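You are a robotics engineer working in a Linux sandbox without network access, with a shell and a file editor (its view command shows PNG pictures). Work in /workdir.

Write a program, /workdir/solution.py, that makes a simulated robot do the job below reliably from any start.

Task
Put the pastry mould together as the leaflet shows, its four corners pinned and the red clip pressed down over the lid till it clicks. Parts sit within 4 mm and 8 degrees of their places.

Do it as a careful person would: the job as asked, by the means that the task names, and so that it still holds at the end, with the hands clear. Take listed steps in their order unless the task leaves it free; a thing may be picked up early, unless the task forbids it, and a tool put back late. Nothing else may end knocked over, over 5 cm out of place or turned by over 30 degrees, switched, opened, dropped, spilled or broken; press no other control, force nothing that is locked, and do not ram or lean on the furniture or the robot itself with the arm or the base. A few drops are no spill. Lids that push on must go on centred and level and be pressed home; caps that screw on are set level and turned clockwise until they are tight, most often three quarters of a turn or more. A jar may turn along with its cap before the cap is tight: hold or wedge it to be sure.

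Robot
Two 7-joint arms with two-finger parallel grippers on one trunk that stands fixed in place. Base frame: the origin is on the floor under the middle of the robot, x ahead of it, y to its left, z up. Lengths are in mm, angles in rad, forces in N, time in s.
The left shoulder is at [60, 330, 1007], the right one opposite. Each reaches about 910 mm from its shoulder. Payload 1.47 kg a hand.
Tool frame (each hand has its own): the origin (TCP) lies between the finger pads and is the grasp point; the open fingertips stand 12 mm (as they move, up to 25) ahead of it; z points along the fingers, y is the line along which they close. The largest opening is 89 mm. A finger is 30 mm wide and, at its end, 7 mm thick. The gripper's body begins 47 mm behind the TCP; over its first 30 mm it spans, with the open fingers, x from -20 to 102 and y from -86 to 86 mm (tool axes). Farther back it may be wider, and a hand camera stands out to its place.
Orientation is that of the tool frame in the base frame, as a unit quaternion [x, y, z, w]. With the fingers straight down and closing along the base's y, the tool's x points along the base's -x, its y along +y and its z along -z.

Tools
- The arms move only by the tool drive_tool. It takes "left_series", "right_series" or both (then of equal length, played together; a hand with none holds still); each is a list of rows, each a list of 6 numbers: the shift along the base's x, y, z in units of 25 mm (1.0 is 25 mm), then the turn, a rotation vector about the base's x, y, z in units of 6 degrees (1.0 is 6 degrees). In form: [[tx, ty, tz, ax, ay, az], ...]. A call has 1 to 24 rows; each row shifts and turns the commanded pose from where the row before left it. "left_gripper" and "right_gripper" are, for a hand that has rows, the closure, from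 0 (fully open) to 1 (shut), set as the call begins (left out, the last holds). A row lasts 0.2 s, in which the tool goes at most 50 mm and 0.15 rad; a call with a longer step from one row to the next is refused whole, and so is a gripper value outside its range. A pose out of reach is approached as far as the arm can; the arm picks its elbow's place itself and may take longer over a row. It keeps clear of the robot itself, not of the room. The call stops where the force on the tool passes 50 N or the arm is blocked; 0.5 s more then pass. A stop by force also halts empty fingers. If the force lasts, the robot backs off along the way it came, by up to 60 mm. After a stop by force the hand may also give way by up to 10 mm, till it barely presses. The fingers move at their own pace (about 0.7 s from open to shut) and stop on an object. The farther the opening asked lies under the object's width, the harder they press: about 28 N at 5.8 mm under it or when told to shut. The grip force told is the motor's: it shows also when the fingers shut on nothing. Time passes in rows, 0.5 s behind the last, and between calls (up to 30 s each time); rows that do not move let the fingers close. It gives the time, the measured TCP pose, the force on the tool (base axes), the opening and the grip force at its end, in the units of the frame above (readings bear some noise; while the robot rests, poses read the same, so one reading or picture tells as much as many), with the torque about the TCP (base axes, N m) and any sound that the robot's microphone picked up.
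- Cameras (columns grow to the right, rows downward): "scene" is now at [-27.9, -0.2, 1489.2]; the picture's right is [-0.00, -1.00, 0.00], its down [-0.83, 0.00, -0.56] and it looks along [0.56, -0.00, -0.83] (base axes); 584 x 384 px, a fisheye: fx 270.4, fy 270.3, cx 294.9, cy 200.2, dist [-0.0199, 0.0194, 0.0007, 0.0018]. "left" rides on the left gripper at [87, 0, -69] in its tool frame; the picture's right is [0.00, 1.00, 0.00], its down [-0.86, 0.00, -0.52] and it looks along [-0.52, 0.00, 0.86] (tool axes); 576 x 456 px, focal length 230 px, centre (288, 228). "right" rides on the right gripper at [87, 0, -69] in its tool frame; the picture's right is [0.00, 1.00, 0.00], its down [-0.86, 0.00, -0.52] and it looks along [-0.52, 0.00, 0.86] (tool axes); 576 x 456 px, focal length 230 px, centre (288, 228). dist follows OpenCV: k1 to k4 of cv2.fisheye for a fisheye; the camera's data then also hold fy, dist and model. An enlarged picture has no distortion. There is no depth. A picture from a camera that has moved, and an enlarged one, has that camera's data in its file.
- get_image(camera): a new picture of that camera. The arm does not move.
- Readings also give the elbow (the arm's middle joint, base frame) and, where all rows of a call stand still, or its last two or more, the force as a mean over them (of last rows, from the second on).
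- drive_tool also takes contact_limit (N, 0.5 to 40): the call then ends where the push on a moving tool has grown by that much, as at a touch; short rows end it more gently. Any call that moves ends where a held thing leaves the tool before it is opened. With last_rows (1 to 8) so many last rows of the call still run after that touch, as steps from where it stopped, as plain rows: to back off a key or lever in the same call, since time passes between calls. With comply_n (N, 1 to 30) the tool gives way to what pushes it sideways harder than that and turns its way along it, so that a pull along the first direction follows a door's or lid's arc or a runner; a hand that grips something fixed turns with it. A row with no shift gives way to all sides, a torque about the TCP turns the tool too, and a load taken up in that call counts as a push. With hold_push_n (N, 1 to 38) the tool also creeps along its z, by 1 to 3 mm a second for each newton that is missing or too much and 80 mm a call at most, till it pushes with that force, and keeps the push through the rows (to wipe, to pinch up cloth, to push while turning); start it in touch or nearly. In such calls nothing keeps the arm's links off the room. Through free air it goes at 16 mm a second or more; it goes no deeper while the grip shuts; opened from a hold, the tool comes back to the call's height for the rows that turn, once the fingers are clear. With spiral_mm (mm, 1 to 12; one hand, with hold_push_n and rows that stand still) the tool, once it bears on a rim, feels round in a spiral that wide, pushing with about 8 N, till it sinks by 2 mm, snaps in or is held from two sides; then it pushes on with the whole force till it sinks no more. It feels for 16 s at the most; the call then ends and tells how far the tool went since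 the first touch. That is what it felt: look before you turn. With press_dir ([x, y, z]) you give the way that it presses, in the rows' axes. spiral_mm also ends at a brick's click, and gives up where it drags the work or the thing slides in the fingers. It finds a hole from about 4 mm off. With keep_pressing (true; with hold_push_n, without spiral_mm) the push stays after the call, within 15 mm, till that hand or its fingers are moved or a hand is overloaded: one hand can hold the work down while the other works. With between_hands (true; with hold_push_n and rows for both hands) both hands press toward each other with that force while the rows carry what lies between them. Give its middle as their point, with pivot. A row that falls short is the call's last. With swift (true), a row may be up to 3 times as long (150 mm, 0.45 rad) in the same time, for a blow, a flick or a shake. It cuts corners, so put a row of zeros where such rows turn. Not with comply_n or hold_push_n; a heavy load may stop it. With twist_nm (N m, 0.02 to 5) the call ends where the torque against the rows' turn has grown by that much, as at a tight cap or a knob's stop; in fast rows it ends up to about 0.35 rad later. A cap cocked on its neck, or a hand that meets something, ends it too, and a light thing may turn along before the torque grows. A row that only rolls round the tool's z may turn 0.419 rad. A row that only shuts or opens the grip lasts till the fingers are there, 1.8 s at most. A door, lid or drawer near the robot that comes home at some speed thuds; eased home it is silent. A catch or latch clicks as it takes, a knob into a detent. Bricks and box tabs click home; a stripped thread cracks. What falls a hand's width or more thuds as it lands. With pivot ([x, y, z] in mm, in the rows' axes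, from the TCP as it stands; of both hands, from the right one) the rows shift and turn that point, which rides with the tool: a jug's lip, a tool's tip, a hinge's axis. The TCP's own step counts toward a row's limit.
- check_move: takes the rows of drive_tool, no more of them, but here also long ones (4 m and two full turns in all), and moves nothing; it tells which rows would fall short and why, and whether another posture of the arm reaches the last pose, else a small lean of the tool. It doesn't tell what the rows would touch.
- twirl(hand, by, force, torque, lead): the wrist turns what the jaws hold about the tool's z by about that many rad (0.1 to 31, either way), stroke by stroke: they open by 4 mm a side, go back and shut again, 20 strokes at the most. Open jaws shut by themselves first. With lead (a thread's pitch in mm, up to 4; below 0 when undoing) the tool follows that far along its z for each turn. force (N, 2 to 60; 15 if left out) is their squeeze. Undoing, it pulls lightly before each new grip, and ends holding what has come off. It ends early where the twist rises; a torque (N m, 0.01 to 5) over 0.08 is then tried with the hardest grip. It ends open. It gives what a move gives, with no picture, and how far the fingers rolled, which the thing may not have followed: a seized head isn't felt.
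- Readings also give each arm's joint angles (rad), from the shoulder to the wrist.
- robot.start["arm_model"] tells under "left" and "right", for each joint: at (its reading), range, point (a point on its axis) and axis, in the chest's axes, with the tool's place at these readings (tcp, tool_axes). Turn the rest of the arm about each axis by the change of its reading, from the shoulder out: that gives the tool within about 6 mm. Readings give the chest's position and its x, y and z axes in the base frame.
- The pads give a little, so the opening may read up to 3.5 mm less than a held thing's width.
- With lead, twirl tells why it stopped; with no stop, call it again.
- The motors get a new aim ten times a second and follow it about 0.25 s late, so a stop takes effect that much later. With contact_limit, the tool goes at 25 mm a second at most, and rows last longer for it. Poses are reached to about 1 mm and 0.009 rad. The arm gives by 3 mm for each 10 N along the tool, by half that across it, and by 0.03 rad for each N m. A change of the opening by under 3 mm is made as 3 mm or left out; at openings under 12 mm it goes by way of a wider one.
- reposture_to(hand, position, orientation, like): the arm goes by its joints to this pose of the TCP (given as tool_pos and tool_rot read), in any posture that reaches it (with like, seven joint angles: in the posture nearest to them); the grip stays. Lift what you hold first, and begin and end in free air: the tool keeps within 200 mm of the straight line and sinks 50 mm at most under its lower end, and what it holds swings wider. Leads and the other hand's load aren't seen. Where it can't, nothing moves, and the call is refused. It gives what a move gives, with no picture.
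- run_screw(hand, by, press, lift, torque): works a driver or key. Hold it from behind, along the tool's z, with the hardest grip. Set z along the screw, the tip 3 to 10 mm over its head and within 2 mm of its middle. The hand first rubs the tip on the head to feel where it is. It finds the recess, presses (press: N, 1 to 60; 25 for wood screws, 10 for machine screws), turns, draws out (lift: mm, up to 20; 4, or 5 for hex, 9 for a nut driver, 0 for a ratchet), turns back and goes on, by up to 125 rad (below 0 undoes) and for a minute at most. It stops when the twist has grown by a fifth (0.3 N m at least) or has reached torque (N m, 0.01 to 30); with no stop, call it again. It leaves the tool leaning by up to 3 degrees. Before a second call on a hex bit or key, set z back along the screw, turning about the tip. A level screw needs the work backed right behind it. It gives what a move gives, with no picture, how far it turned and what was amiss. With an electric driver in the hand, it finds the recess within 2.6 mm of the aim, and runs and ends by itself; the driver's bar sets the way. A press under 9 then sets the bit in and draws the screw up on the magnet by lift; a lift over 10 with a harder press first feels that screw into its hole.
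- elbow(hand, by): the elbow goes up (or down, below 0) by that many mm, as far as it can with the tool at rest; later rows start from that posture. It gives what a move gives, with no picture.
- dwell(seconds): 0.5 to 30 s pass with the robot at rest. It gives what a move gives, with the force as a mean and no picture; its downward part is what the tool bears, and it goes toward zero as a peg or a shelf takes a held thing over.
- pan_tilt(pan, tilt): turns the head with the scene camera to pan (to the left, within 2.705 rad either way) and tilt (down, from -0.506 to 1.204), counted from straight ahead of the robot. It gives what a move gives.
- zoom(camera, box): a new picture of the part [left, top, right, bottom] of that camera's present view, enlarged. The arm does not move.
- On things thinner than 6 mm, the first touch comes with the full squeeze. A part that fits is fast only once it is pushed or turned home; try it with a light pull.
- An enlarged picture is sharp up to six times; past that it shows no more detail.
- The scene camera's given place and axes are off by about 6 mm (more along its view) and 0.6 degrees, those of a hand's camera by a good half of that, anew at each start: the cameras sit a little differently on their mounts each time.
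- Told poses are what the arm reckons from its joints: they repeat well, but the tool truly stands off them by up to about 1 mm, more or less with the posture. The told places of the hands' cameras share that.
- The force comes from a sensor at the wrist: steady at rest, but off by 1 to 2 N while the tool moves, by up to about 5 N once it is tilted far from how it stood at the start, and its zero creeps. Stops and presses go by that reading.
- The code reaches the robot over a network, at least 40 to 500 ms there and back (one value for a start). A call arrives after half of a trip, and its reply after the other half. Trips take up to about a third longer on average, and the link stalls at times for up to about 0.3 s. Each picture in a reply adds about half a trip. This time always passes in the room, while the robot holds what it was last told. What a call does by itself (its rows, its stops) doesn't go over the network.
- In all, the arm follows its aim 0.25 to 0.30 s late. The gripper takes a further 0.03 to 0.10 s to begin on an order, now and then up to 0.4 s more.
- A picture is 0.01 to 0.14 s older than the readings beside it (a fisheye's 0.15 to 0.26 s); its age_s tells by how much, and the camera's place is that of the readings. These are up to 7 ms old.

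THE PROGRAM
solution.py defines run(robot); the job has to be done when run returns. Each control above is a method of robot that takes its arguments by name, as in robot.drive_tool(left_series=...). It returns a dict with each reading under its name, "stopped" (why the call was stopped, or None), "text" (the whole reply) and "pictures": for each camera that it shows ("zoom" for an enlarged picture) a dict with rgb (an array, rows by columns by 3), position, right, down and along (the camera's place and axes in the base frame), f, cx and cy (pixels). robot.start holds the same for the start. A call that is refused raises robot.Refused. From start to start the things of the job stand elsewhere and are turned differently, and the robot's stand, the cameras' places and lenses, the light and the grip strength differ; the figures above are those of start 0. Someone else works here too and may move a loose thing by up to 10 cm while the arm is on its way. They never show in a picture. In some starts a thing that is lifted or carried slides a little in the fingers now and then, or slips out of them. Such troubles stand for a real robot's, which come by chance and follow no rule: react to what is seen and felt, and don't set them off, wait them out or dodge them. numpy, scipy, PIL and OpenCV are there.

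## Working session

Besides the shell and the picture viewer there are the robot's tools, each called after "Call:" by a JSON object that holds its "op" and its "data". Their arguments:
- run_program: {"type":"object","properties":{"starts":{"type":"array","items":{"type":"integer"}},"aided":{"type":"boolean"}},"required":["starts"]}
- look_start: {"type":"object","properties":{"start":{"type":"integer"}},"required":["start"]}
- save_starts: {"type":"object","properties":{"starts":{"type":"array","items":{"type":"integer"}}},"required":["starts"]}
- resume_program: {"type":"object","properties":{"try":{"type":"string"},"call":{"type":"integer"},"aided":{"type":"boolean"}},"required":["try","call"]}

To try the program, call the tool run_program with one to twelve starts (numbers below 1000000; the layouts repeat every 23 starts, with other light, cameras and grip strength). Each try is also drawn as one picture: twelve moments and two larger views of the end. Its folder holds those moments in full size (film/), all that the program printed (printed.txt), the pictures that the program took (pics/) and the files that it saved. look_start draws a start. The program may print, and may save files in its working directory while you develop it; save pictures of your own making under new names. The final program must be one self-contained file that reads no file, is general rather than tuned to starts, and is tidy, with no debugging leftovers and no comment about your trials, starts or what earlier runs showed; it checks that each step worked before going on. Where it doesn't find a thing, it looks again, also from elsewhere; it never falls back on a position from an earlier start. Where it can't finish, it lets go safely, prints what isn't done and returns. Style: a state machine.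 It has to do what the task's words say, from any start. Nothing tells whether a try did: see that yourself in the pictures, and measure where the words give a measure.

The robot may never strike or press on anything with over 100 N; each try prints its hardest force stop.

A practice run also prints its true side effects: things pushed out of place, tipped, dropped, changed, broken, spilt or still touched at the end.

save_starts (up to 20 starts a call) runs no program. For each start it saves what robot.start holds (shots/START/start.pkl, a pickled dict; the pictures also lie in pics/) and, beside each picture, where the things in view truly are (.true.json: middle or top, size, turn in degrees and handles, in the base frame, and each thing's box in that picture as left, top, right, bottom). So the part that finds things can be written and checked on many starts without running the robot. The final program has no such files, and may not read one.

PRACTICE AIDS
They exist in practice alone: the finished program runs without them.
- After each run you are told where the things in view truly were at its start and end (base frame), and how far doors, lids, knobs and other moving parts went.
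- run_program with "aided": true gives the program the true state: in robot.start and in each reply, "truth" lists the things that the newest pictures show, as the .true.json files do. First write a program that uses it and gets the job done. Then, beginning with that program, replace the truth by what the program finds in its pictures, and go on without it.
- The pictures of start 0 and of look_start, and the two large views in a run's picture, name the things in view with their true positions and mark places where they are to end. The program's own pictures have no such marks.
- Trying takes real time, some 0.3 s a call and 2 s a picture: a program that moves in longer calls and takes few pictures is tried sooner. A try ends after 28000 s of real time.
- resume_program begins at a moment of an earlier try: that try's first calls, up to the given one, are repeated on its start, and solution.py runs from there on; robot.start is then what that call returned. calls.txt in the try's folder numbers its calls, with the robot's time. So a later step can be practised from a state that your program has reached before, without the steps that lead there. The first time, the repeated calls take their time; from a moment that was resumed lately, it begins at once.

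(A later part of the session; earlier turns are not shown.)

```bash
cd /workdir; cat dev/src/50_robot.py
```

```text
# ---------------------------------------------------------------- the robot

HOVER, LIFT, RELEASE = 70, 45, 11
CARRY, TRAVEL_HEIGHTS = (28, 85), (105, 150, 190, 240, 300)


class Trouble(Exception):
    """Things are not as they were thought to be."""


class Refusal(Trouble):
    """The robot would not carry out a call."""


def between(A, B, count):
    """Poses along the straight way from A to B, B included."""
    twist = rotvec(B[:3, :3] @ A[:3, :3].T)
    return [pose(A[:3, 3] + u * (B[:3, 3] - A[:3, 3]), spin(u * twist) @ A[:3, :3])
            for u in np.arange(1, count + 1) / count]


def backed(T, by):
    """The tool pose, drawn back along its fingers."""
    return T @ pose((0, 0, -by))


class Rig:
    """The robot, and what it knows of the things on the worktop."""

    def __init__(self, robot):
        self.robot, self.readings = robot, dict(robot.start)
        self.left, self.right = self.arms = Arm(self, "left", 1), Arm(self, "right", -1)
        self.head, self.lens = Mount(6, 0.6), robot.start["pictures"]["scene"]
        self.table, self.worktop = WORKTOP, None
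        self.things = [Thing(UNSEEN, pose((0, 0, WORKTOP)))]

    def call(self, control, **arguments):
        try:
            reply = getattr(self.robot, control)(**arguments)
        except self.robot.Refused as refusal:
            raise Refusal(f"{control} was refused: {refusal}") from refusal
        self.readings.update(reply)
        for arm in self.arms:
            if arm.held:
                arm.held.T = arm.T @ arm.hold
        return reply

    def other(self, arm):
        return self.right if arm is self.left else self.left

    def hazard(self, points, load):
        """How much harm the load could do, or come to, if it fell at each of these points."""
        reach, others = 50 + 0.6 * load.shape.radius, [thing for thing in self.things if thing is not load]
        mould = [thing for thing in others if thing.shape is SOLE]
        clutter = [thing for thing in others if thing.shape not in (SOLE, WALL_BOARD)]
        return (ramp(self.worktop.clearance(points, mould), reach, 0)
                + 0.4 * ramp(self.worktop.clearance(points, clutter), reach / 2, 0)
                + 2 * ramp(self.worktop.inset(points), reach, 0))

    def face_worktop(self):
        self.call("pan_tilt", pan=0, tilt=0.9)
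        self.lens = self.call("get_image", camera="scene")["pictures"]["scene"]

    def zoom(self, camera, mount, middle, half, size):
        half = np.minimum(half, np.array(size) / 2)
        middle = np.clip(middle, half, size - half)
        box_ = [float(v) for v in (*(middle - half), *(middle + half))]
        picture = self.call("zoom", camera=camera, box=box_)["pictures"]["zoom"]
        return View(picture, mount, [piece for arm in self.arms for piece in arm.body()])

    def glance(self, point, half=150):
        """An enlarged picture from the head, of what lies within half of the point."""
        lens = self.lens
        q = apply(inv(pose_of(lens)), point)
        angle = math.atan2(math.hypot(q[0], q[1]), q[2])
        bent = angle * np.polyval([*lens["dist"][::-1], 1], angle ** 2)
        middle = np.array([lens["cx"], lens["cy"]]) + lens["f"] * bent * unit(q[:2])
        size = lens["rgb"].shape[1::-1]
        half = max(lens["f"] * half / np.linalg.norm(q), size[0] / 12)
        return self.zoom("scene", self.head, middle, np.array([half, half]), size)

    def leeway(self, tool, gap, things):
        """How much room the hand would have to spare among the things and over the worktop."""
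        hand = hand_shape(round(gap))
        points = apply(tool, hand.skin)
        return (np.minimum(distances(points, things), points[:, 2] - self.table) - hand.margin).min()


class Arm:
    """One arm with its hand and camera. hold is the pose of the held thing in the tool frame."""

    def __init__(self, rig, side, sign):
        self.rig, self.side, self.sign = rig, side, sign
        start = rig.robot.start
        chest = pose(start["chest position"], np.array(start["chest axes"]).T)
        self.chain = Chain(start["arm_model"][side], chest)
        self.lens, self.mount = start["pictures"][side], Mount(3.5, 0.35)
        self.camera = inv(self.T) @ pose_of(self.lens)
        self.aim = self.T
        self.held = self.hold = self.width = None
        self.home = downward((250, sign * 640, 1050), 180 + sign * 20)

    def read(self, name):
        return self.rig.readings[f"{self.side}_{name}"]

    @property
    def T(self):
        return pose(self.read("tool_pos"), Rotation.from_quat(self.read("tool_rot")).as_matrix())

    @property
    def q(self):
        return np.array(self.read("joint angles"))

    @property
    def gap(self):
        return self.read("finger_gap")

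    def limbs(self, q):
        joints = self.chain.forward(q[None])[1][0]
        return [Thing(shape, frame(joints[a], (0.3, 1, 0.2), joints[b] - joints[a]))
                for shape, a, b in ((FOREARM, 3, 5), (UPPER_ARM, 1, 3))]

    def body(self):
        return [Thing(hand_shape(round(self.gap)), self.T)] + self.limbs(self.q)

    def look(self, point, half):
        """An enlarged picture from the hand, of what lies within half of the point."""
        lens, q = self.lens, apply(inv(self.T @ self.camera), point)
        size, scale = np.array(lens["rgb"].shape[1::-1]), lens["f"] / max(q[2], 20)
        middle = np.array([lens["cx"], lens["cy"]]) + scale * q[:2]
        return self.rig.zoom(self.side, self.mount, middle,
                             size * np.clip(scale * half / size[1], 1 / 12, 1 / 2), size)

    def move(self, control, goal, **arguments):
        """Make one moving call. True if a touch ended it."""
        stopped = self.rig.call(control, **arguments)["stopped"]
        off, turned = apart(goal, self.T)
        loaded = np.linalg.norm(self.read("ft_force")) > 3
        self.aim = goal if not stopped and (loaded or off < 1.3 and turned < 0.6) else self.T
        if self.held and self.gap < self.width - max(1.3, 0.2 * self.width):
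            lost, self.held = self.held, None
            if self.rig.other(self).held is not lost:
                self.rig.things.remove(lost)
            raise Trouble(f"the {lost.shape.name} slipped out of the {self.side} hand")
        touched = "as much as was asked" in (stopped or "")
        if stopped and not touched and (self.held or "left the tool" not in stopped):
            raise Trouble(f"the {self.side} arm was stopped: {stopped}")
        return touched

    def play(self, way, **options):
        """Go through the poses, one to a row. True if a touch ended them."""
        for first in range(0, len(way), 24):
            stretch = [self.aim, *way[first:first + 24]]
            rows = [[*(B[:3, 3] - A[:3, 3]) / 25, *rotvec(B[:3, :3] @ A[:3, :3].T) / (6 * DEG)]
                    for A, B in zip(stretch, stretch[1:])]
            if self.move("drive_tool", stretch[-1], **{f"{self.side}_series": np.array(rows).tolist()}, **options):
                return True
        return False

    def rows(self, goal, count, **options):
        return self.play(between(self.aim, goal, count), **options)

    def drive(self, goal, step=40.0, limit=None):
        """Go straight to the goal, or till the push has grown by limit. True after such a touch."""
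        if max(apart(goal, self.aim)) < 0.01:
            return False
        options = {"contact_limit": limit} if limit else {}
        for _ in range(2):
            off, turned = apart(goal, self.aim)
            count = max(1, math.ceil(max(off / step, turned / min(7, 1.5 * step))))
            if self.rows(goal, count, **options):
                return True
            if apart(goal, self.T)[0] < 5:
                return False
        raise Trouble(f"the {self.side} arm does not get to where it should")

    def trim(self, goal, point):
        """Take up what the point, which rides with the tool, is left beside its place at the goal."""
        for _ in range(2):
            error = (apply(goal, point) - apply(self.T, point)) * (1, 1, 0)
            if np.linalg.norm(error) > 0.45:
                self.aim = shifted(goal, -error)
                self.rows(goal, 1)

    def feel(self, goal, slow=8.0, limit=5.0):
        """Go to the goal, the last stretch slowly. True if a touch came first."""
        way = goal[:3, 3] - self.aim[:3, 3]
        if np.linalg.norm(way) > slow + 3 and self.drive(shifted(goal, -slow * unit(way)), 5, limit):
            return True
        return self.drive(goal, 1.5, limit)

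    def push_down(self, force):
        """Press down with this force for a moment. True if that made something click."""
        self.rows(self.aim, 8, hold_push_n=force, press_dir=[0, 0, -1])
        self.aim = self.T
        return any(sound in self.rig.readings["text"] for sound in ("click", "snap"))

    def open(self, gap):
        self.held = None
        if abs(gap - self.gap) > 1.5:
            closure = float(np.clip(1 - gap / FULL_GAP, 0, 1))
            self.rows(self.aim, 2, **{f"{self.side}_gripper": closure})

    def seize(self, thing, grip):
        """Shut on the thing; a wrong opening means that it is not what was caught."""
        self.open(0)
        if not max(1.3, grip.width - 4.5) < self.gap < grip.width + 2.5:
            self.open(self.gap + RELEASE)
            raise Trouble(f"the {self.side} hand did not close rightly on the {thing.shape.name}")
        self.held, self.hold, self.width = thing, inv(grip.T), self.gap
        thing.T = self.T @ self.hold

    def draw_back(self):
        options = [backed(self.aim, HOVER), shifted(self.aim, HOVER * Z), backed(self.aim, 30)]
        for T, room in zip(options, self.chain.onward(self.q, options)[1]):
            if room > -0.05:
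                self.drive(T, 12)
                return

    def let_go(self):
        self.open(self.width + RELEASE)
        self.draw_back()

    def obstacles(self):
        return [thing for thing in self.rig.things if thing is not self.held] + self.rig.other(self).body()

    def extent(self):
        """Points on the hand and its load, in the tool frame, and their margins."""
        hand = hand_shape(round(self.gap))
        load = apply(self.hold, self.held.shape.skin[::3]) if self.held else np.zeros((0, 3))
        return np.concatenate([hand.skin, load]), np.concatenate([hand.margin, np.zeros(len(load))])

    def leeway(self, tools, floor=0):
        """The least room to spare, for the hand and its load, at each of the tool poses."""
        things, (skin, margin) = self.obstacles(), self.extent()
        ways = (apply(tool, skin) for tool in tools)
        return np.array([(np.minimum(distances(points, things), points[:, 2] - self.rig.table - floor)
                          - margin).min() for points in ways])

    def height(self, tool):
        """How high the hand and its load would be over the worktop."""
        return apply(tool, self.extent()[0])[:, 2].min() - self.rig.table

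    def straight_is_clear(self, A, B):
        """Whether the straight way is nowhere much tighter than at its ends."""
        off, turned = apart(A, B)
        spare = self.leeway([A] + between(A, B, math.ceil(max(off / 20, turned / 8, 1))))
        return spare.min() >= min(spare[0], spare[-1], 12) - 1

    def swing_is_clear(self, start, end):
        count = math.ceil(np.abs(end - start).max() / 0.1) + 2
        spare = self.leeway(self.chain.forward(np.linspace(start, end, count))[0], 70)
        return spare.min() >= max(8, min(spare[0], spare[-1], 28) - 3)

    def overhead(self, tool, posture, height):
        """A pose over this one, drawn in if need be, with hand and load that high, and its posture."""
        rise = height - self.height(tool)
        if rise <= 1:
            return tool, posture
        inward = unit((self.chain.shoulder - tool[:3, 3]) * (1, 1, 0))
        options = [shifted(tool, rise * (Z + k * inward)) for k in (0, 0.25, 0.5, 0.8, -0.3, 1.3)]
        options += [backed(tool, rise / max(-tool[2, 2], 0.5))]
        postures, rooms = self.chain.onward(posture, options)
        return next(((T, q) for least in (0.01, -0.08) for T, q, room in zip(options, postures, rooms)
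                     if room > least and self.straight_is_clear(tool, T)), None)

    def swing(self, goal, q, splits=3):
        """Go by the joints; a way that the robot refuses is taken in halves."""
        try:
            self.move("reposture_to", goal, hand=self.side, position=goal[:3, 3].tolist(), like=q.tolist(),
                      orientation=Rotation.from_matrix(goal[:3, :3]).as_quat().tolist())
        except Refusal:
            if not splits:
                raise
            halfway = (self.q + q) / 2
            self.swing(self.chain.forward(halfway[None])[0][0], halfway, splits - 1)
            self.swing(goal, q, splits - 1)
        if apart(goal, self.T)[0] > 8:
            raise Trouble(f"the {self.side} arm does not get to where it should")

    def lane(self, start, end):
        """Corners of the level way between two points on which a fall of the load would do least harm."""
        nodes = np.array(list(itertools.product(range(280, 761, 60), range(-480, 601, 60))))
        reach = np.linalg.norm(nodes - self.chain.shoulder[:2], axis=1)
        nodes = np.vstack([start, end, nodes[(reach > 300) & (reach < 650)]])
        lines = np.linspace(nodes[:, None], nodes[None], 14)
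        cost = np.linalg.norm(lines[-1] - lines[0], axis=2) * (1 + 8 * self.rig.hazard(lines, self.held).mean(0))
        onward, way = csgraph.dijkstra(cost + 60, indices=1, return_predecessors=True)[1], [0]
        while way[-1] != 1:
            way.append(onward[way[-1]])
        return nodes[way]

    def glide(self, lane, goal, posture):
        """Poses that carry the load along the lane, as low as what stands there allows, or None."""
        load = apply(self.hold, self.held.shape.centre)
        along = np.cumsum([0, *np.linalg.norm(np.diff(lane, axis=0), axis=1)])
        count = math.ceil(max(along[-1] / 30, np.abs(posture - self.q).max() / 0.085, 2))
        steps = np.arange(count + 1)
        points = np.column_stack([np.interp(steps / count * along[-1], along, side) for side in lane.T])
        tools = [self.aim, *self.chain.forward(np.linspace(self.q, posture, count + 1))[0][1:-1], goal]
        tools = [shifted(T, [*(point - apply(T, load)[:2]), -self.height(T)]) for T, point in zip(tools, points)]
        ends = np.array([[self.height(self.aim)], [self.height(goal)]])
        rows = np.array([steps, steps[::-1]])
        heights = np.maximum(np.minimum(CARRY[self.held.shape is not SOLE], (ends + 15 * rows).min(0)),
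                             (ends - 22 * rows).max(0))
        needs = np.minimum(23, (self.leeway([self.aim, goal])[:, None] + 10 * rows).min(0)) - 1
        raised = np.zeros(count + 1)
        for k in steps:
            while self.leeway([shifted(tools[k], heights[k] * Z)])[0] < needs[k]:
                raised[k] = heights[k] = heights[k] + 8
                if heights[k] > TRAVEL_HEIGHTS[2]:
                    return None
        heights = np.maximum(heights, (raised - 22 * np.maximum(0, np.abs(steps[:, None] - steps) - 1)).max(1))
        way = [shifted(T, height * Z) for T, height in zip(tools, heights)]
        q, least = self.q, min(0.03, self.chain.onward(self.q, [self.aim])[1][0] - 0.03)
        for T in [*way, goal]:
            (q,), (room,) = self.chain.onward(q, [T])
            if room < least:
                return None
        fits = np.abs(q - posture).max() < 0.6 and (self.leeway(way) >= needs - 3).all()
        return way if fits and (np.array([apart(*pair) for pair in zip(way, way[1:])]) < (49, 8.4)).all() else None

    def route(self, goal):
        """Stretches of the way to the goal: straight if that is near and clear, low with a load, else overhead.

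        Each stretch is a list of poses, with the posture to swing to or with None for rows.
        """
        (off, turned), posture = apart(self.aim, goal), self.chain.postures([goal])[0][0]
        if (off < 130 and turned < 30 and np.abs(posture - self.q).max() < 0.8 + off / 500
                and self.straight_is_clear(self.aim, goal)):
            return [([goal], None)]
        if self.held:
            ends = np.array([apply(T @ self.hold, self.held.shape.centre)[:2] for T in (self.aim, goal)])
            for lane in (self.lane(*ends), ends):
                way = self.glide(lane, goal, posture)
                if way:
                    return [(way[:1], None), (way[1:], None), ([goal], None)]
        leaving = functools.cache(lambda height: self.overhead(self.aim, self.q, height))
        arriving = functools.cache(lambda height: self.overhead(goal, posture, height))
        middle = downward((380, self.sign * 300, self.rig.table + 340), 180)
        for detour in ([], [(middle, self.chain.postures([middle])[0][0])]):
            for heights in sorted(itertools.product(TRAVEL_HEIGHTS, repeat=2), key=max):
                stops = [leaving(heights[0]), *detour, arriving(heights[1])]
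                if all(stops) and all(self.swing_is_clear(a[1], b[1]) for a, b in zip(stops, stops[1:])):
                    return [([stops[0][0]], None), *(([T], q) for T, q in stops[1:]), ([goal], None)]
        return None

    def follow(self, route):
        for way, posture in route:
            if posture is not None:
                self.swing(way[0], posture)
            elif len(way) > 1:
                self.play(way)
            else:
                self.drive(way[0])

    def travel(self, goal):
        route = self.route(goal)
        if not route:
            raise Trouble(f"the {self.side} arm finds no clear way")
        self.follow(route)

    def park(self):
        if apart(self.T, self.home)[0] > 30:
            self.travel(self.home)

    def viewpoint(self, point, distance, yaw, slant):
        """A tool pose from which the camera sees the point, toward yaw and slant degrees off plumb."""
        inward = unit((self.chain.shoulder - point) * (1, 1, 0))
        options = []
        for pull, swerve in itertools.product((0, 0.2, 0.4, 0.6), (0, 25, -25, 50, -50)):
            heading = turn(Z, yaw + swerve)
            way = unit(apply(heading, (math.sin(slant * DEG), 0, -math.cos(slant * DEG))) - pull * inward)
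            tool = frame((0, 0, 0), heading[:3, 1], way) @ turn(Y, 13)
            options.append(shifted(tool, point - distance * way - apply(tool, self.camera[:3, 3])))
        room = self.chain.postures(options)[1]
        return next((T for T, r in zip(options, room) if r > 0.08 and self.leeway([T])[0] > 20), None)

    def inspect(self, point, half, yaws, distance=260, slant=20):
        """Pictures of the point from each of these sides that the arm can get to."""
        views = []
        for yaw in yaws:
            tool = self.viewpoint(np.array(point, float), distance, yaw, slant)
            if tool is not None:
                self.travel(tool)
                views.append(self.look(point, half))
        return views
```

```bash
cd /workdir; cat dev/src/60_plan.py
```

```text
# ---------------------------------------------------------------- grips and plans

class Grip:
    """A way to hold a part.

    T is the tool's pose in the part's frame once it holds. pick is the pose in which it shuts:
    with a skew, the part turns into line as the fingers close. With feel, the fingertips find
    their depth by touch.
    """

    def __init__(self, tip, closing, approach, width, cost, skew=0, feel=False, spare=(22, 12, 7)):
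        at_tip = frame(tip, closing, approach)
        self.T = backed(at_tip, tip_ahead(width))
        pivot = 0 if feel else 10
        self.pick = backed(backed(at_tip, pivot) @ turn(X, skew), tip_ahead(width) - pivot)
        self.width, self.skew, self.feel = width, skew, feel
        self.cost = cost + (abs(skew) / 10) ** 1.3 * 1.5
        self.gaps = [min(width + more, FULL_GAP) for more in spare]


def pinches(corner, closing, down, width, tilts=(0,), skews=(0,), cost=0.0, **options):
    """Grips along down, tilted about the closing line so that no fingertip passes the corner."""
    closing, down = np.array(closing, float), np.array(down, float)
    return [Grip(np.array(corner) - down * 15 * abs(math.sin(tilt * DEG)), sign * closing,
                 spin(closing * tilt * DEG) @ down, width, cost + abs(tilt) / 15, skew, **options)
            for tilt in tilts for skew in skews for sign in (-1, 1)]


def round_grips(width, rows):
    """Grips on a round part: tilt from its axis, then height and depth of a pad's leading corner."""
    grips = []
    for tilt, height, depth in rows:
        approach = spin(-Y * tilt * DEG) @ -Z
        tip = np.array([depth, 0, height]) - 15 * unit(np.cross(approach, Y)) * np.sign(90 - tilt)
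        grips += [Grip(tip, sign * Y, approach, width, tilt / 12, spare=(20, 12, 7)) for sign in (-1, 1)]
    return grips


def wall_grips(shape, offsets):
    """A standing wall is taken by its top edge, a lying one by the flange of its foot or by a knuckle."""
    grips = []
    for x in offsets:
        grips += pinches((x, 0, 45), Y, -Z, 3, (0, 15, -15, 30, -30), (0, 10, -10, 20, -20), abs(x) / 30)
        for side in (-1, 1):
            grips += pinches((x, side * 2.2, 1.5), Z, -side * Y, 3, skews=(0, 10, -10, 18, -18, 26, -26),
                             cost=4 + abs(x) / 20, feel=True, spare=(12,))
    for (x, y, z), side, depth in itertools.product(HOLES[shape], (-1, 1), (3.7, 1.5)):
        grips += pinches((x + np.sign(x) * 9.3, y - side * depth, z), Z, -side * Y, 17.2,
                         (0, np.sign(x) * side * 4.5 * depth), (0, 10, -10), 8 + abs(x) / 20 - depth / 2,
                         spare=(14, 9))
    return grips


GRIPS = {
    SOLE: [grip for x in (0, 15, -15) for grip in
           pinches((x, 0, 7.5), Y, -Z, 53, (0, 7, -7), cost=abs(x) / 8, feel=True, spare=(13,))],
    LONG: wall_grips(LONG, (0, 25, -25, 50, -50)),
    SHORT: wall_grips(SHORT, (0, 8, -8)) + [
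        grip for side in (-1, 1) for depth in (3.5, 2) for grip in
        pinches((0, -side * depth, 22), X, -side * Y, 66, (0, 15, -15, 30, -30), cost=5 - depth / 2,
                spare=(16, 10))],
    PIN: round_grips(11, [(0, 62, 15), (15, 67, 12), (45, 72, 4.3)])
    + pinches((-2.2, 0, 27), Y, -X, 4, cost=5, feel=True, spare=(16, 10))
    + pinches((-3.8, 0, 68), Y, -X, 10.7, cost=3, spare=(16, 10, 6)),
    LID: pinches((0, 0, 11), Y, -Z, 10.8, (0, 12, -12, 24, -24))
    + pinches((0, 0, 10.5), X, -Z, 63.4, (0, 12, -12, 22, -22), cost=1, spare=(16, 10))
    + pinches((0, 0, 5.3), Y, Z, 61.4, (0, 15, -15), cost=4, spare=(14, 9)),
    CLIP: pinches((0, 0, 92), Y, -Z, 27.6, (0, 12, -12))
    + pinches((0, 0, 92), X, -Z, 14, (0, 12, -12), cost=2)
    + [grip for side in (-1, 1) for end in (-1, 1) for grip in
       pinches((side * 4, end * 51, 35), Y, side * X, 3, (0, 20, -20), cost=4)],
    CHIMNEY: round_grips(26.5, [(0, 21, 15), (18, 28, 12), (42, 35.5, 10.5), (50, 38, 10.5)])
    + pinches((0, 0, 11), Y, Z, 14.6, (0, 20, -20), cost=3) + pinches((6, 0, -4.5), Y, X, 14.6, cost=3)
    + pinches((8, 0, 21), Y, X, 26.5, (0, 20, -20), cost=3, spare=(20, 12, 7))
    + pinches((8, 0, 18), Z, X, 36, cost=5, spare=(16, 9)),
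}


def symmetries(shape):
    return [turn(Z, a) for a in range(0, 360, shape.symmetry or 15)]


def strain(arm, tools):
    """What each row of tool poses costs the arm; infinite where it cannot pass through them."""
    tools = np.array(tools)
    q, room = arm.chain.postures(tools.reshape(-1, 4, 4))
    q, room = q.reshape(*tools.shape[:2], 7), room.reshape(tools.shape[:2]).min(1)
    smooth = np.abs(q - q[:, :1]).max((1, 2)) < 1.0
    return np.where((room > 0.025) & smooth, 8 * np.maximum(0, 0.3 - room), np.inf)


def lean_of(tool):
    return 180 - tilt_of(tool)


class Pick:
    """How an arm is to take a part that lies as T says."""

    def __init__(self, arm, grip, symmetry, cost):
        self.arm, self.grip, self.symmetry, self.cost = arm, grip, symmetry, cost
        self.gap = grip.gaps[0]

    def tool(self, part):
        return part.T @ self.symmetry @ self.grip.pick


class Planner:
    """Finds grips, places and meetings that are in reach and clear of everything."""

    def __init__(self, rig):
        self.rig = rig

    def fits(self, tool, gap, part, things, spare, depths=(0, 12, 30, HOVER)):
        """Whether the open hand can come in along its fingers to this pose at the part."""
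        firm = [thing for thing in things if thing.shape in BASES or thing is part]
        loose = [thing for thing in things if thing not in firm]
        hand = hand_shape(round(gap))
        for depth in depths:
            points = apply(backed(tool, depth), hand.skin)
            if ((distances(points, loose) - hand.margin).min() < spare
                    or self.rig.leeway(backed(tool, depth), gap, firm) < 0):
                return False
        return True

    def opening(self, pick, part, spare):
        """The widest of the grip's openings with which the part can be taken, or None."""
        grip, tool, things = pick.grip, pick.tool(part), self.rig.things
        others = [thing for thing in things if thing is not part]
        if self.rig.leeway(tool, grip.width, others) < 0:
            return None
        if grip.skew:
            points = apply(tool @ inv(grip.T), part.shape.skin)
            bases = [thing for thing in others if thing.shape in BASES]
            if min(distances(points, bases).min(), points[:, 2].min() - self.rig.table) < -3:
                return None
        if grip.feel:
            tool = backed(tool, 3.5)
        return next((gap for gap in grip.gaps if self.fits(tool, gap, part, things, spare)), None)

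    def picks(self, part):
        """The ways in which an arm can reach the part, the cheapest first."""
        picks = [Pick(arm, grip, symmetry, grip.cost) for arm in self.rig.arms
                 for grip in GRIPS[part.shape] for symmetry in symmetries(part.shape)
                 if np.linalg.norm(part.centre - arm.chain.shoulder) < 920]
        picks = [pick for pick in picks if lean_of(pick.tool(part)) < 53]
        for arm in self.rig.arms:
            own = [pick for pick in picks if pick.arm is arm]
            tools = [pick.tool(part) for pick in own]
            rows = [(T, backed(T, HOVER), shifted(T, LIFT * Z)) for T in tools]
            for pick, tool, cost in zip(own, tools, strain(arm, rows) if own else ()):
                pick.cost += cost + lean_of(tool) / 30 + 0.4 * abs(tool[0, 0])
        return sorted((pick for pick in picks if pick.cost < np.inf), key=lambda pick: pick.cost)

    def place(self, arm, part, hold, width, goals, rise=60):
        """The cheapest (cost, pose) among the goals at which the arm can set the part down, or None."""
        poses = [goal @ symmetry for goal in goals for symmetry in symmetries(part.shape)]
        tools = [T @ inv(hold) for T in poses]
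        keep = [k for k, tool in enumerate(tools) if lean_of(tool) < 53]
        if not keep:
            return None
        costs = strain(arm, [(tools[k], shifted(tools[k], rise * Z), backed(tools[k], HOVER)) for k in keep])
        costs += [lean_of(tools[k]) / 15 + abs(tools[k][0, 0]) + max(0, -tools[k][0, 0]) for k in keep]
        if part is arm.held and part.shape is SOLE:
            costs += [apart(arm.T, tools[k])[1] / 45 for k in keep]
        others = [thing for thing in self.rig.things if thing is not part]
        for spare in (3, 0.5):
            for index in np.argsort(costs)[:np.isfinite(costs).sum()][:40]:
                tool = tools[keep[index]]
                if (self.rig.leeway(tool, width, others) > -0.5
                        and self.fits(tool, min(width + RELEASE, FULL_GAP), None, others, spare, (0, 15))):
                    return costs[index], poses[keep[index]]
        return None

    def meeting_points(self, part):
        """Points in reach of both hands, low over worktop that is as bare as can be, the best first."""
        rig = self.rig
        points = np.array(list(itertools.product(range(360, 621, 20), range(-320, 321, 20), [rig.table])))
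        others = [thing for thing in rig.things if thing is not part and thing.shape not in BASES[1:]]
        far = np.max([np.linalg.norm((points - arm.chain.shoulder)[:, :2], axis=1) for arm in rig.arms], 0)
        cost = (4 * rig.hazard(points, part) + ramp(rig.worktop.clearance(points, others), 150, 0)
                + ramp(far, 600, 800) + np.linalg.norm(points - part.centre, axis=1) / 600)
        chosen = []
        for height in (105, 105, 140, 190, 240):
            chosen.append(points[cost.argmin()] + height * Z)
            cost[np.linalg.norm(points - points[cost.argmin()], axis=1) < 70] += 1
        return chosen + [np.array([430, 0, rig.table + 260])]

    def meeting(self, giver, part, hold, width, goals):
        """Where the part can pass to the other hand for its goal: (giver's tool pose, taker's grip)."""
        taker, options = self.rig.other(giver), []
        if part.shape is SOLE:
            return None
        giving = [Thing(hand_shape(round(width + RELEASE)), inv(hold))]
        leaving = [Thing(giving[0].shape, backed(inv(hold), 25))]
        for grip in sorted(GRIPS[part.shape], key=lambda grip: grip.cost):
            if grip.skew or grip.feel or len(options) >= 4:
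                continue
            hand = hand_shape(round(grip.gaps[0]))
            apart_by = min(distances(apply(backed(grip.T, depth), hand.skin), giving + leaving).min()
                           for depth in (0, 25, 50))
            if apart_by > 7 and self.place(taker, part, inv(grip.T), grip.width, goals):
                options.append((grip, grip.cost + 3 * max(0, 1 - apart_by / 35)))
        trials = []
        for (grip, cost), yaw, tip in itertools.product(options, range(0, 360, 20), (0, 20, -20)):
            one, two = inv(hold)[:3, 2], grip.T[:3, 2]
            down = unit(one + two + 0.1 * np.cross(one, grip.T[:3, 1]))
            T = downward((0, 0, 0), yaw) @ turn(X, tip) @ inv(frame(part.shape.centre, one - two, down))
            if giver.sign * (T[:3, :3] @ (two - one))[1] > 0.3 * np.linalg.norm(two - one):
                trials.append((T, grip, cost + abs(tip) / 20))
        others = [thing for thing in self.rig.things if thing is not part]
        for point in self.meeting_points(part) if trials else ():
            gives = [shifted(T, point) @ inv(hold) for T, _, _ in trials]
            takes = [shifted(T, point) @ grip.T for T, grip, _ in trials]
            costs = (strain(giver, [(T, backed(T, HOVER)) for T in gives])
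                     + strain(taker, [(T, backed(T, HOVER)) for T in takes]) + [cost for _, _, cost in trials])
            for k in np.argsort(costs)[:np.isfinite(costs).sum()]:
                limbs = [arm.limbs(arm.chain.postures([T])[0][0]) for arm, T in ((giver, gives[k]), (taker, takes[k]))]
                skins = [np.concatenate([limb.skin for limb in pair]) for pair in limbs]
                if (distances(skins[0], limbs[1], 80).min() > 60
                        and distances(np.concatenate([*skins, apply(gives[k] @ hold, part.shape.skin)]), others).min() > 25
                        and min(self.rig.leeway(T, FULL_GAP, others) for T in (gives[k], takes[k])) > 25):
                    return gives[k], trials[k][1]
        return None

    def pick(self, part, onward):
        """The cheapest way to take the part after which onward(pick) gives a cost, or None."""
        picks, known, best = self.picks(part), {}, None
        for spare, penalty in ((4, 0), (1.2, 3)):
            for pick in picks:
                if best and pick.cost + penalty >= best[0] - 0.5:
                    break
                key = (pick.arm.side, pick.grip.T.tobytes())
                if known.get(key, 0) is None:
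                    continue
                gap = self.opening(pick, part, spare)
                if gap is None:
                    continue
                if key not in known:
                    known[key] = onward(pick)
                if known[key] is not None:
                    cost = pick.cost + penalty + known[key] + (pick.grip.gaps[0] - gap) / 8
                    if not best or cost < best[0]:
                        best = cost, pick, gap
        if not best:
            return None
        best[1].gap = best[2]
        return best[1]
```

```bash
cd /workdir; sed -n 1,330p dev/src/70_job.py
```

```text
# ---------------------------------------------------------------- the mould

SEATED = np.array([0.8, 0.8, 0.3, 0.4 * DEG, 0.4 * DEG, 0.5 * DEG])
MOST_SHIFT, MOST_TURN = 3.4, 6


class Place:
    """A part's place in the mould.

    seat is its pose on the sole, and stations are the stops on the way in, as shifts from the seat.
    Lower than gate over the seat, it has found its way. It rests on the places in needs.
    """

    def __init__(self, shape, seat, stations, gate, needs=()):
        self.shape, self.seat, self.stations, self.gate, self.needs = shape, seat, stations, gate, needs
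        self.part, self.attempts = None, 0

    def goal(self, sole):
        """Where the part belongs; a round one goes through the holes as they truly stand."""
        T = sole.T @ self.seat
        if self.shape.symmetry or not all(need.part for need in self.needs):
            return T
        holes = [min(apply(need.part.T, HOLES[need.shape]), key=lambda hole: np.linalg.norm(hole - T[:3, 3]))
                 for need in self.needs]
        slope = (holes[0] - holes[-1])[:2] / max(holes[0][2] - holes[-1][2], 1)
        axis = np.array([*(slope / max(1, np.linalg.norm(slope) / 0.055)), 1])
        return frame(holes[0] + axis * (T[2, 3] - holes[0][2]), T[:3, 1], axis)

    def misfit(self, part, sole):
        """The part's shift (in the seat's axes) and turn in degrees from where it belongs."""
        off = inv(self.goal(sole)) @ part.T
        shift = apply(off, part.shape.centre) - part.shape.centre
        if not part.shape.symmetry:
            return shift, tilt_of(off)
        return shift, min(apart(off, symmetry)[1] for symmetry in symmetries(part.shape))

    def holds(self, part, sole):
        if part.shape is not self.shape:
            return False
        shift, angle = self.misfit(part, sole)
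        return angle < MOST_TURN and np.linalg.norm(shift * (1, 1, 0.7)) < MOST_SHIFT

    def track(self, part, sole, views, others, heights=(0,)):
        """Find the part in or near this place. Gives how well the pictures bear it out."""
        goal, shifts = self.goal(sole), np.arange(-5, 6)
        if part.shape.symmetry:
            goal = min((goal @ symmetry for symmetry in symmetries(part.shape)), key=lambda T: apart(T, part.T)[1])
            part.T = between(squared(part, self.seat, sole.T[2, 3]), goal, 2)[0]
        else:
            part.T = goal
        moves = [grid(part.T, Z, shifts if part.shape.symmetry else [0], shifts, shifts, heights)]
        if part.shape in (LONG, SHORT):
            moves.append(grid(part.T, Z, (-1, 0, 1), np.arange(-45, 46), (-1, 0, 1)))
        return refit(views, part, np.concatenate(moves), others, SEATED)


def leaflet_steps(sole):
    """The places in the leaflet's order; of those alike, the far ones first."""
    def far_first(places):
        return sorted(places, key=lambda place: -place.goal(sole)[0, 3])

    longs = [Place(LONG, turn(Z, a) @ pose((0, 35, FLOOR)), [(0, 0, 55), (0, 0, 9)], 2.1) for a in (0, 180)]
    shorts = [Place(SHORT, turn(Z, a) @ pose((0, 90, FLOOR)), [(0, 4, 100), (0, 4, 9), (0, 0.3, 7)], 2.1,
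                    longs) for a in (90, 270)]
    pins = []
    for short, x in itertools.product(shorts, (-41.5, 41.5)):
        seat = short.seat @ pose((x, 6.5, 10))
        long = longs[0] if seat[1, 3] > 0 else longs[1]
        pins.append(Place(PIN, seat, [(0, 0, 85), (0, 0, 60)], 14, (short, long)))
    lid = Place(LID, pose((0, 0, FLOOR + WALL_HEIGHT - 6.3)), [(0, 0, 60), (0, 0, 26)], 3.2, longs + shorts)
    clip = Place(CLIP, pose((0, 0, FLOOR)), [(0, 0, 110), (0, 0, 10)], 3.6, [lid])
    chimneys = [Place(CHIMNEY, lid.seat @ pose((x, 0, -5)), [(0, 0, 55), (0, 0, 20)], 6, [lid])
                for x in (-60, 60)]
    return far_first(longs) + shorts + far_first(pins) + [lid, clip] + chimneys


# ---------------------------------------------------------------- the job

PARTS = {SOLE: 1, LID_BOARD: 1, WALL_BOARD: 1, LID: 1, CLIP: 1, LONG: 2, SHORT: 2, PIN: 4, CHIMNEY: 2}
WHOLE_TOP = (230, -520), (930, 700)
MOST_ATTEMPTS, MOST_SURVEYS, MOST_TROUBLES = 8, 7, 25
NUDGES = (0, 0), (0, 0), (0.9, 0), (-0.9, 0), (0, 0.9), (0, -0.9)


class Job:
    """The state machine: each state does its work, checks it and returns the next state."""

    def __init__(self, robot):
        self.rig = Rig(robot)
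        self.planner = Planner(self.rig)
        self.places, self.doubted = [], []
        self.place = self.part = self.pick = self.arm = None
        self.goals = self.goal = self.meeting = self.sole_way = None
        self.is_aside = self.clicked = False
        self.surveys = self.troubles = self.preparations = 0

    def run(self):
        state = self.begin
        while state:
            try:
                state = state()
            except Trouble as trouble:
                print(f"Looking again: {trouble}.")
                self.troubles += 1
                state = self.recover if self.troubles < MOST_TROUBLES else self.give_up

    # -- what is known

    def all_of(self, shape):
        return [thing for thing in self.rig.things if thing.shape is shape]

    def without(self, thing):
        return [other for other in self.rig.things if other is not thing]

    @property
    def sole(self):
        return self.all_of(SOLE)[0]

    @property
    def seated(self):
        return [place.part for place in self.places if place.part]

    @property
    def loose(self):
        return [thing for thing in self.rig.things if thing.shape in TIPS and thing not in self.seated]

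    @property
    def riders(self):
        """The loose things that lie on the sole or in the mould, the highest first."""
        level = self.sole.T[2, 3] + 3
        return sorted((thing for thing in self.loose
                       if distances(thing.skin * (1, 1, 0) + level * Z, [self.sole]).min() < 1),
                      key=lambda thing: -thing.centre[2])

    def confirm(self, thing, views):
        """Fit the thing to new pictures where it was last seen. False if they do not show it there."""
        others = self.without(thing)
        worth, fitted = polish(views, thing.shape, [thing.T], others)
        if worth < enough(thing.shape):
            return False
        settle(views, fitted, others, self.rig.table)
        thing.T = fitted.T if thing.shape.symmetry else levelled(fitted.T, thing.T)
        return True

    def is_gone(self, thing, views, share=0.6):
        """Whether the pictures show the thing's place well, but not the thing."""
        return (agreement(views, thing, self.rig.things)[1] > 60
                and best_fit(views, thing.shape, [thing.T], self.without(thing))[0][0]
                < share * enough(thing.shape))

    def watch_mould(self, views, held=None, spread=None):
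        """Fit the mould, and a part held over it, to new pictures. Gives the parts that seem amiss."""
        sole, places = self.sole, [place for place in self.places if place.part]
        for place in places:
            place.track(place.part, sole, views, self.without(place.part))
        things, spreads = [sole] + self.seated, [None] + [SEATED] * len(places)
        if held:
            things, spreads = things + [held], spreads + [spread]
        fit(views, things, (2, 1.5, 1.2, 1.2), spreads, wobble=True)
        if self.is_gone(sole, views):
            return [sole]
        return [place.part for place in places
                if not place.holds(place.part, sole) or self.is_gone(place.part, views, 0.85)]

    def gauge(self, arm, views, over_mould=False):
        """Measure how the hand holds its part. Over the mould, gives the parts that seem amiss."""
        part = arm.held
        spread = np.kron(np.eye(2), arm.T[:3, :3]) * (1.5, 0.6, 1.2, 0.5 * DEG, 1.5 * DEG, 0.5 * DEG)
        pad, others = arm.T @ pose((0, 0, tip_ahead(arm.gap) - 8)), self.without(part)
        near = grid(pad, Y, np.arange(-6, 6.1, 0.75), np.arange(-6, 7), [0], np.arange(-4, 7))
        far = grid(pad, Y, np.arange(-45, 45.1, 1.5), np.arange(-12, 13, 1.5), [0], np.arange(-3, 17, 1.5))
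        if refit(views, part, np.concatenate([near, far]), others, spread) < 0.6 * enough(part.shape):
            raise Trouble(f"the {part.shape.name} is not seen in the hand")
        amiss = self.watch_mould(views, part, spread) if over_mould else []
        arm.hold = inv(arm.T) @ part.T
        return amiss

    def take_stock(self, views, low, high):
        """Bring the list of things up to date within this part of the worktop."""
        rig, relief = self.rig, Relief(views, self.rig.table, low, high)
        on_sole = [inv(self.sole.T) @ part.T for part in self.seated]
        for shape, count in PARTS.items():
            for thing in self.all_of(shape):
                inside = ((thing.centre[:2] > low) & (thing.centre[:2] < high)).all()
                if (inside and thing not in self.seated and not self.confirm(thing, views)
                        and (shape not in BASES or self.is_gone(thing, views, 1))):
                    if shape is SOLE and self.places:
                        self.follow_sole(find(relief, SOLE, 1, self.all_of(LEAFLET), rests(SOLE)), on_sole)
                    else:
                        rig.things.remove(thing)
            if shape is SOLE and self.places:
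                self.unseat(self.watch_mould(views))
        for table, (shape, count) in itertools.product((TIPS, FALLEN), PARTS.items()):
            hints = [place.goal(self.sole) for place in self.places if place.shape is shape and not place.part]
            if len(self.all_of(shape)) < count and (table is TIPS or shape in table):
                rig.things += find(relief, shape, count - len(self.all_of(shape)), rig.things,
                                   rests(shape, table), hints)
        for place, part in itertools.product(self.places, self.loose):
            if not place.part and place.holds(part, self.sole) and (part.shape is not CLIP or self.clicked):
                place.part = part

    def follow_sole(self, found, on_sole):
        """The sole was moved, with what stood on it."""
        for T in (sole.T for sole in found):
            self.sole.T = T if T[:3, 0] @ self.sole.T[:3, 0] > 0 else T @ turn(Z, 180)
            for part, relative in zip(self.seated, on_sole):
                part.T = self.sole.T @ relative

    def unseat(self, parts):
        for place in self.places:
            if place.part in parts:
                place.part = None

    def free_spots(self, part, rest, clear):
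        """Poses on the bare worktop for the part, the roomy ones that both arms reach first."""
        rig, worktop, others = self.rig, self.rig.worktop, self.without(part)
        if part.shape is not SOLE and not self.places:
            others += [Thing(SOLE, T) for T in self.sites()]
        spots = np.array(list(itertools.product(range(300, 661, 10), range(-360, 461, 20), [rig.table])))
        outline = apply(rest, part.shape.skin)
        points = spots[:, None] + outline[np.unique(np.rint(outline[:, :2] / 12), axis=0, return_index=True)[1]]
        inset = worktop.inset(points).min(1)
        room = np.minimum(*(worktop.clearance(points, [thing for thing in others if (thing.shape in BASES[1:]) == low])
                            .min(1) + 25 * low for low in (False, True)))
        far = [np.linalg.norm((points - arm.chain.shoulder)[..., :2], axis=2).max(1) for arm in rig.arms]
        cost = (np.maximum(0, np.maximum(*far) - 620) / (25 if part.shape is SOLE else 120)
                + np.maximum(0, np.minimum(*far) - 560) / 40
                + np.maximum(0, 130 - inset) / 45 + np.maximum(0, 70 - room) / 15)
        return [pose(spots[k]) @ rest for k in np.argsort(cost) if inset[k] > 22 and room[k] > clear]

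    def sites(self):
        """Where the sole is best laid: crosswise, and where both arms reach all of it."""
        return [min((T @ symmetry for symmetry in symmetries(SOLE)), key=lambda T: apart(T, self.sole.T)[1])
                for T in self.free_spots(self.sole, turn(Z, 90), 30)[:1]]

    def aside(self, part, tip):
        """Poses in which the part, tipped by so many degrees, may be put down for a new grip."""
        span = (part.shape.symmetry or 45) if tip == 0 else 360
        return [T for yaw in range(0, span, 45)
                for T in self.free_spots(part, turn(Z, yaw) @ resting(part.shape, tip), 40)[:50:25]]

    # -- looking

    def begin(self):
        for arm in self.rig.arms:
            arm.open(FULL_GAP)
            arm.park()
        self.rig.face_worktop()
        return self.survey

    def survey(self):
        """Look over the whole worktop, from other sides each time."""
        rig, swerve = self.rig, (0, 30, -30, 15)[self.surveys % 4]
        self.surveys += 1
        if self.surveys > MOST_SURVEYS:
            return self.give_up
        for arm in rig.arms:
            arm.park()
        views = [rig.glance((570, y + swerve, rig.table), 290) for y in (430, 80, -270)]
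        for arm, lines in ((rig.left, (560, 380, 200)), (rig.right, (-300, -50))):
            arm.open(FULL_GAP)
            for y, yaw in zip(lines, (110, 250, 110)):
                views += arm.inspect((490, y + swerve, rig.table), 240, [yaw + swerve], 420, 0)
            for y in lines[::-1]:
                views += arm.inspect((760, y + swerve, rig.table), 240, [180 + swerve], 430, -12)
            arm.park()
        if rig.worktop is None and not self.first_sight(views):
            return self.survey
        self.take_stock(views, *WHOLE_TOP)
        return self.choose

    def first_sight(self, views):
        """Line the cameras up on the sole and the boards, and find the worktop's edges and the leaflet."""
        rig = self.rig
        for mount in (rig.head, rig.left.mount, rig.right.mount):
            mount.balance([view for view in views if view.mount is mount], rig.table)
        relief = Relief(views, rig.table, *WHOLE_TOP)
        bases = [Thing(shape, T) for shape, count in ((SOLE, 1), (WALL_BOARD, 2))
                 for _, T in relief.search(shape, np.eye(4), count)]
        fit(views, bases, (16, 14, 12, 8, 6, 4, 3), [FLAT] * 3, calibrate=True)
        for board in bases[1:]:
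            board.T = best_fit(views, WALL_BOARD, [board.T, board.T @ turn(Z, 90)], [])[0][1].T
        fit(views, bases, (4, 3, 2, 2, 1.5, 1.5), [FLAT] * 3, calibrate=True)
        if min(merit(views, base) for base in bases) < 0.25:
            return False

        def fittings(T):
            (plain, few), (fitted, many) = (agreement(views, Thing(shape, T)) for shape in BASES[1:])
            return (fitted * many - plain * few) / (many - few + 1)

        lid_board = Thing(LID_BOARD, max((board.T @ turn(Z, a) for board in bases[1:] for a in (0, 180)),
                                         key=fittings))
        wall_board = max(bases[1:], key=lambda board: np.linalg.norm(board.centre - lid_board.centre))
        rig.worktop = Worktop(relief)
        del relief
        back = Relief(views, rig.table, lid_board.centre[:2] + (135, -300), lid_board.centre[:2] + (330, 300))
        rig.things = [bases[0], lid_board, wall_board, find_leaflet(back)]
        return True

    def seek(self):
        """Look closely round the place where the part was last; if anything is missing, everywhere."""
        rig, point = self.rig, np.array([*self.part.centre[:2], self.rig.table + 20])
        arm = min(rig.arms, key=lambda arm: np.linalg.norm(point - arm.chain.shoulder))
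        for each in rig.arms:
            each.park()
        views = [rig.glance(point, 240)] + [rig.glance(sole.centre + 50 * Z) for sole in self.all_of(SOLE)]
        arm.open(FULL_GAP)
        views += arm.inspect(point, 190, np.array([100, 180, 260]) + 17 * (self.troubles % 3 - 1), 340, 14)
        self.take_stock(views, point[:2] - 190, point[:2] + 190)
        return self.survey if len(rig.things) <= sum(PARTS.values()) else self.choose

    def calibrate(self):
        """Line all three cameras up on the sole where it now lies."""
        rig, sole, views = self.rig, self.sole, []
        for arm in (self.arm, rig.other(self.arm)):
            arm.open(FULL_GAP)
            for yaw, distance, slant in ((90, 170, 30), (180, 330, 10), (270, 170, 30), (arm.sign * 40, 260, 20)):
                views += arm.inspect(sole.centre, 140, [yaw], distance, slant)
            arm.park()
        views += [rig.glance(sole.centre)] + [rig.glance((570, y, rig.table), 290) for y in (430, -270)]
        bases = [thing for thing in rig.things if thing.shape in BASES]
        for base in bases:
            base.T = squared(base, np.eye(4), rig.table)
        fit(views, bases, (8, 6, 4, 3, 2, 2, 1.5, 1.5, 1.5), [FLAT] * len(bases), self.loose, True, True)
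        if merit(views, sole, rig.things) < enough(SOLE):
            raise Trouble("the sole is not where it was put")
        self.places = leaflet_steps(sole)
        return self.choose

    def mould_views(self):
```

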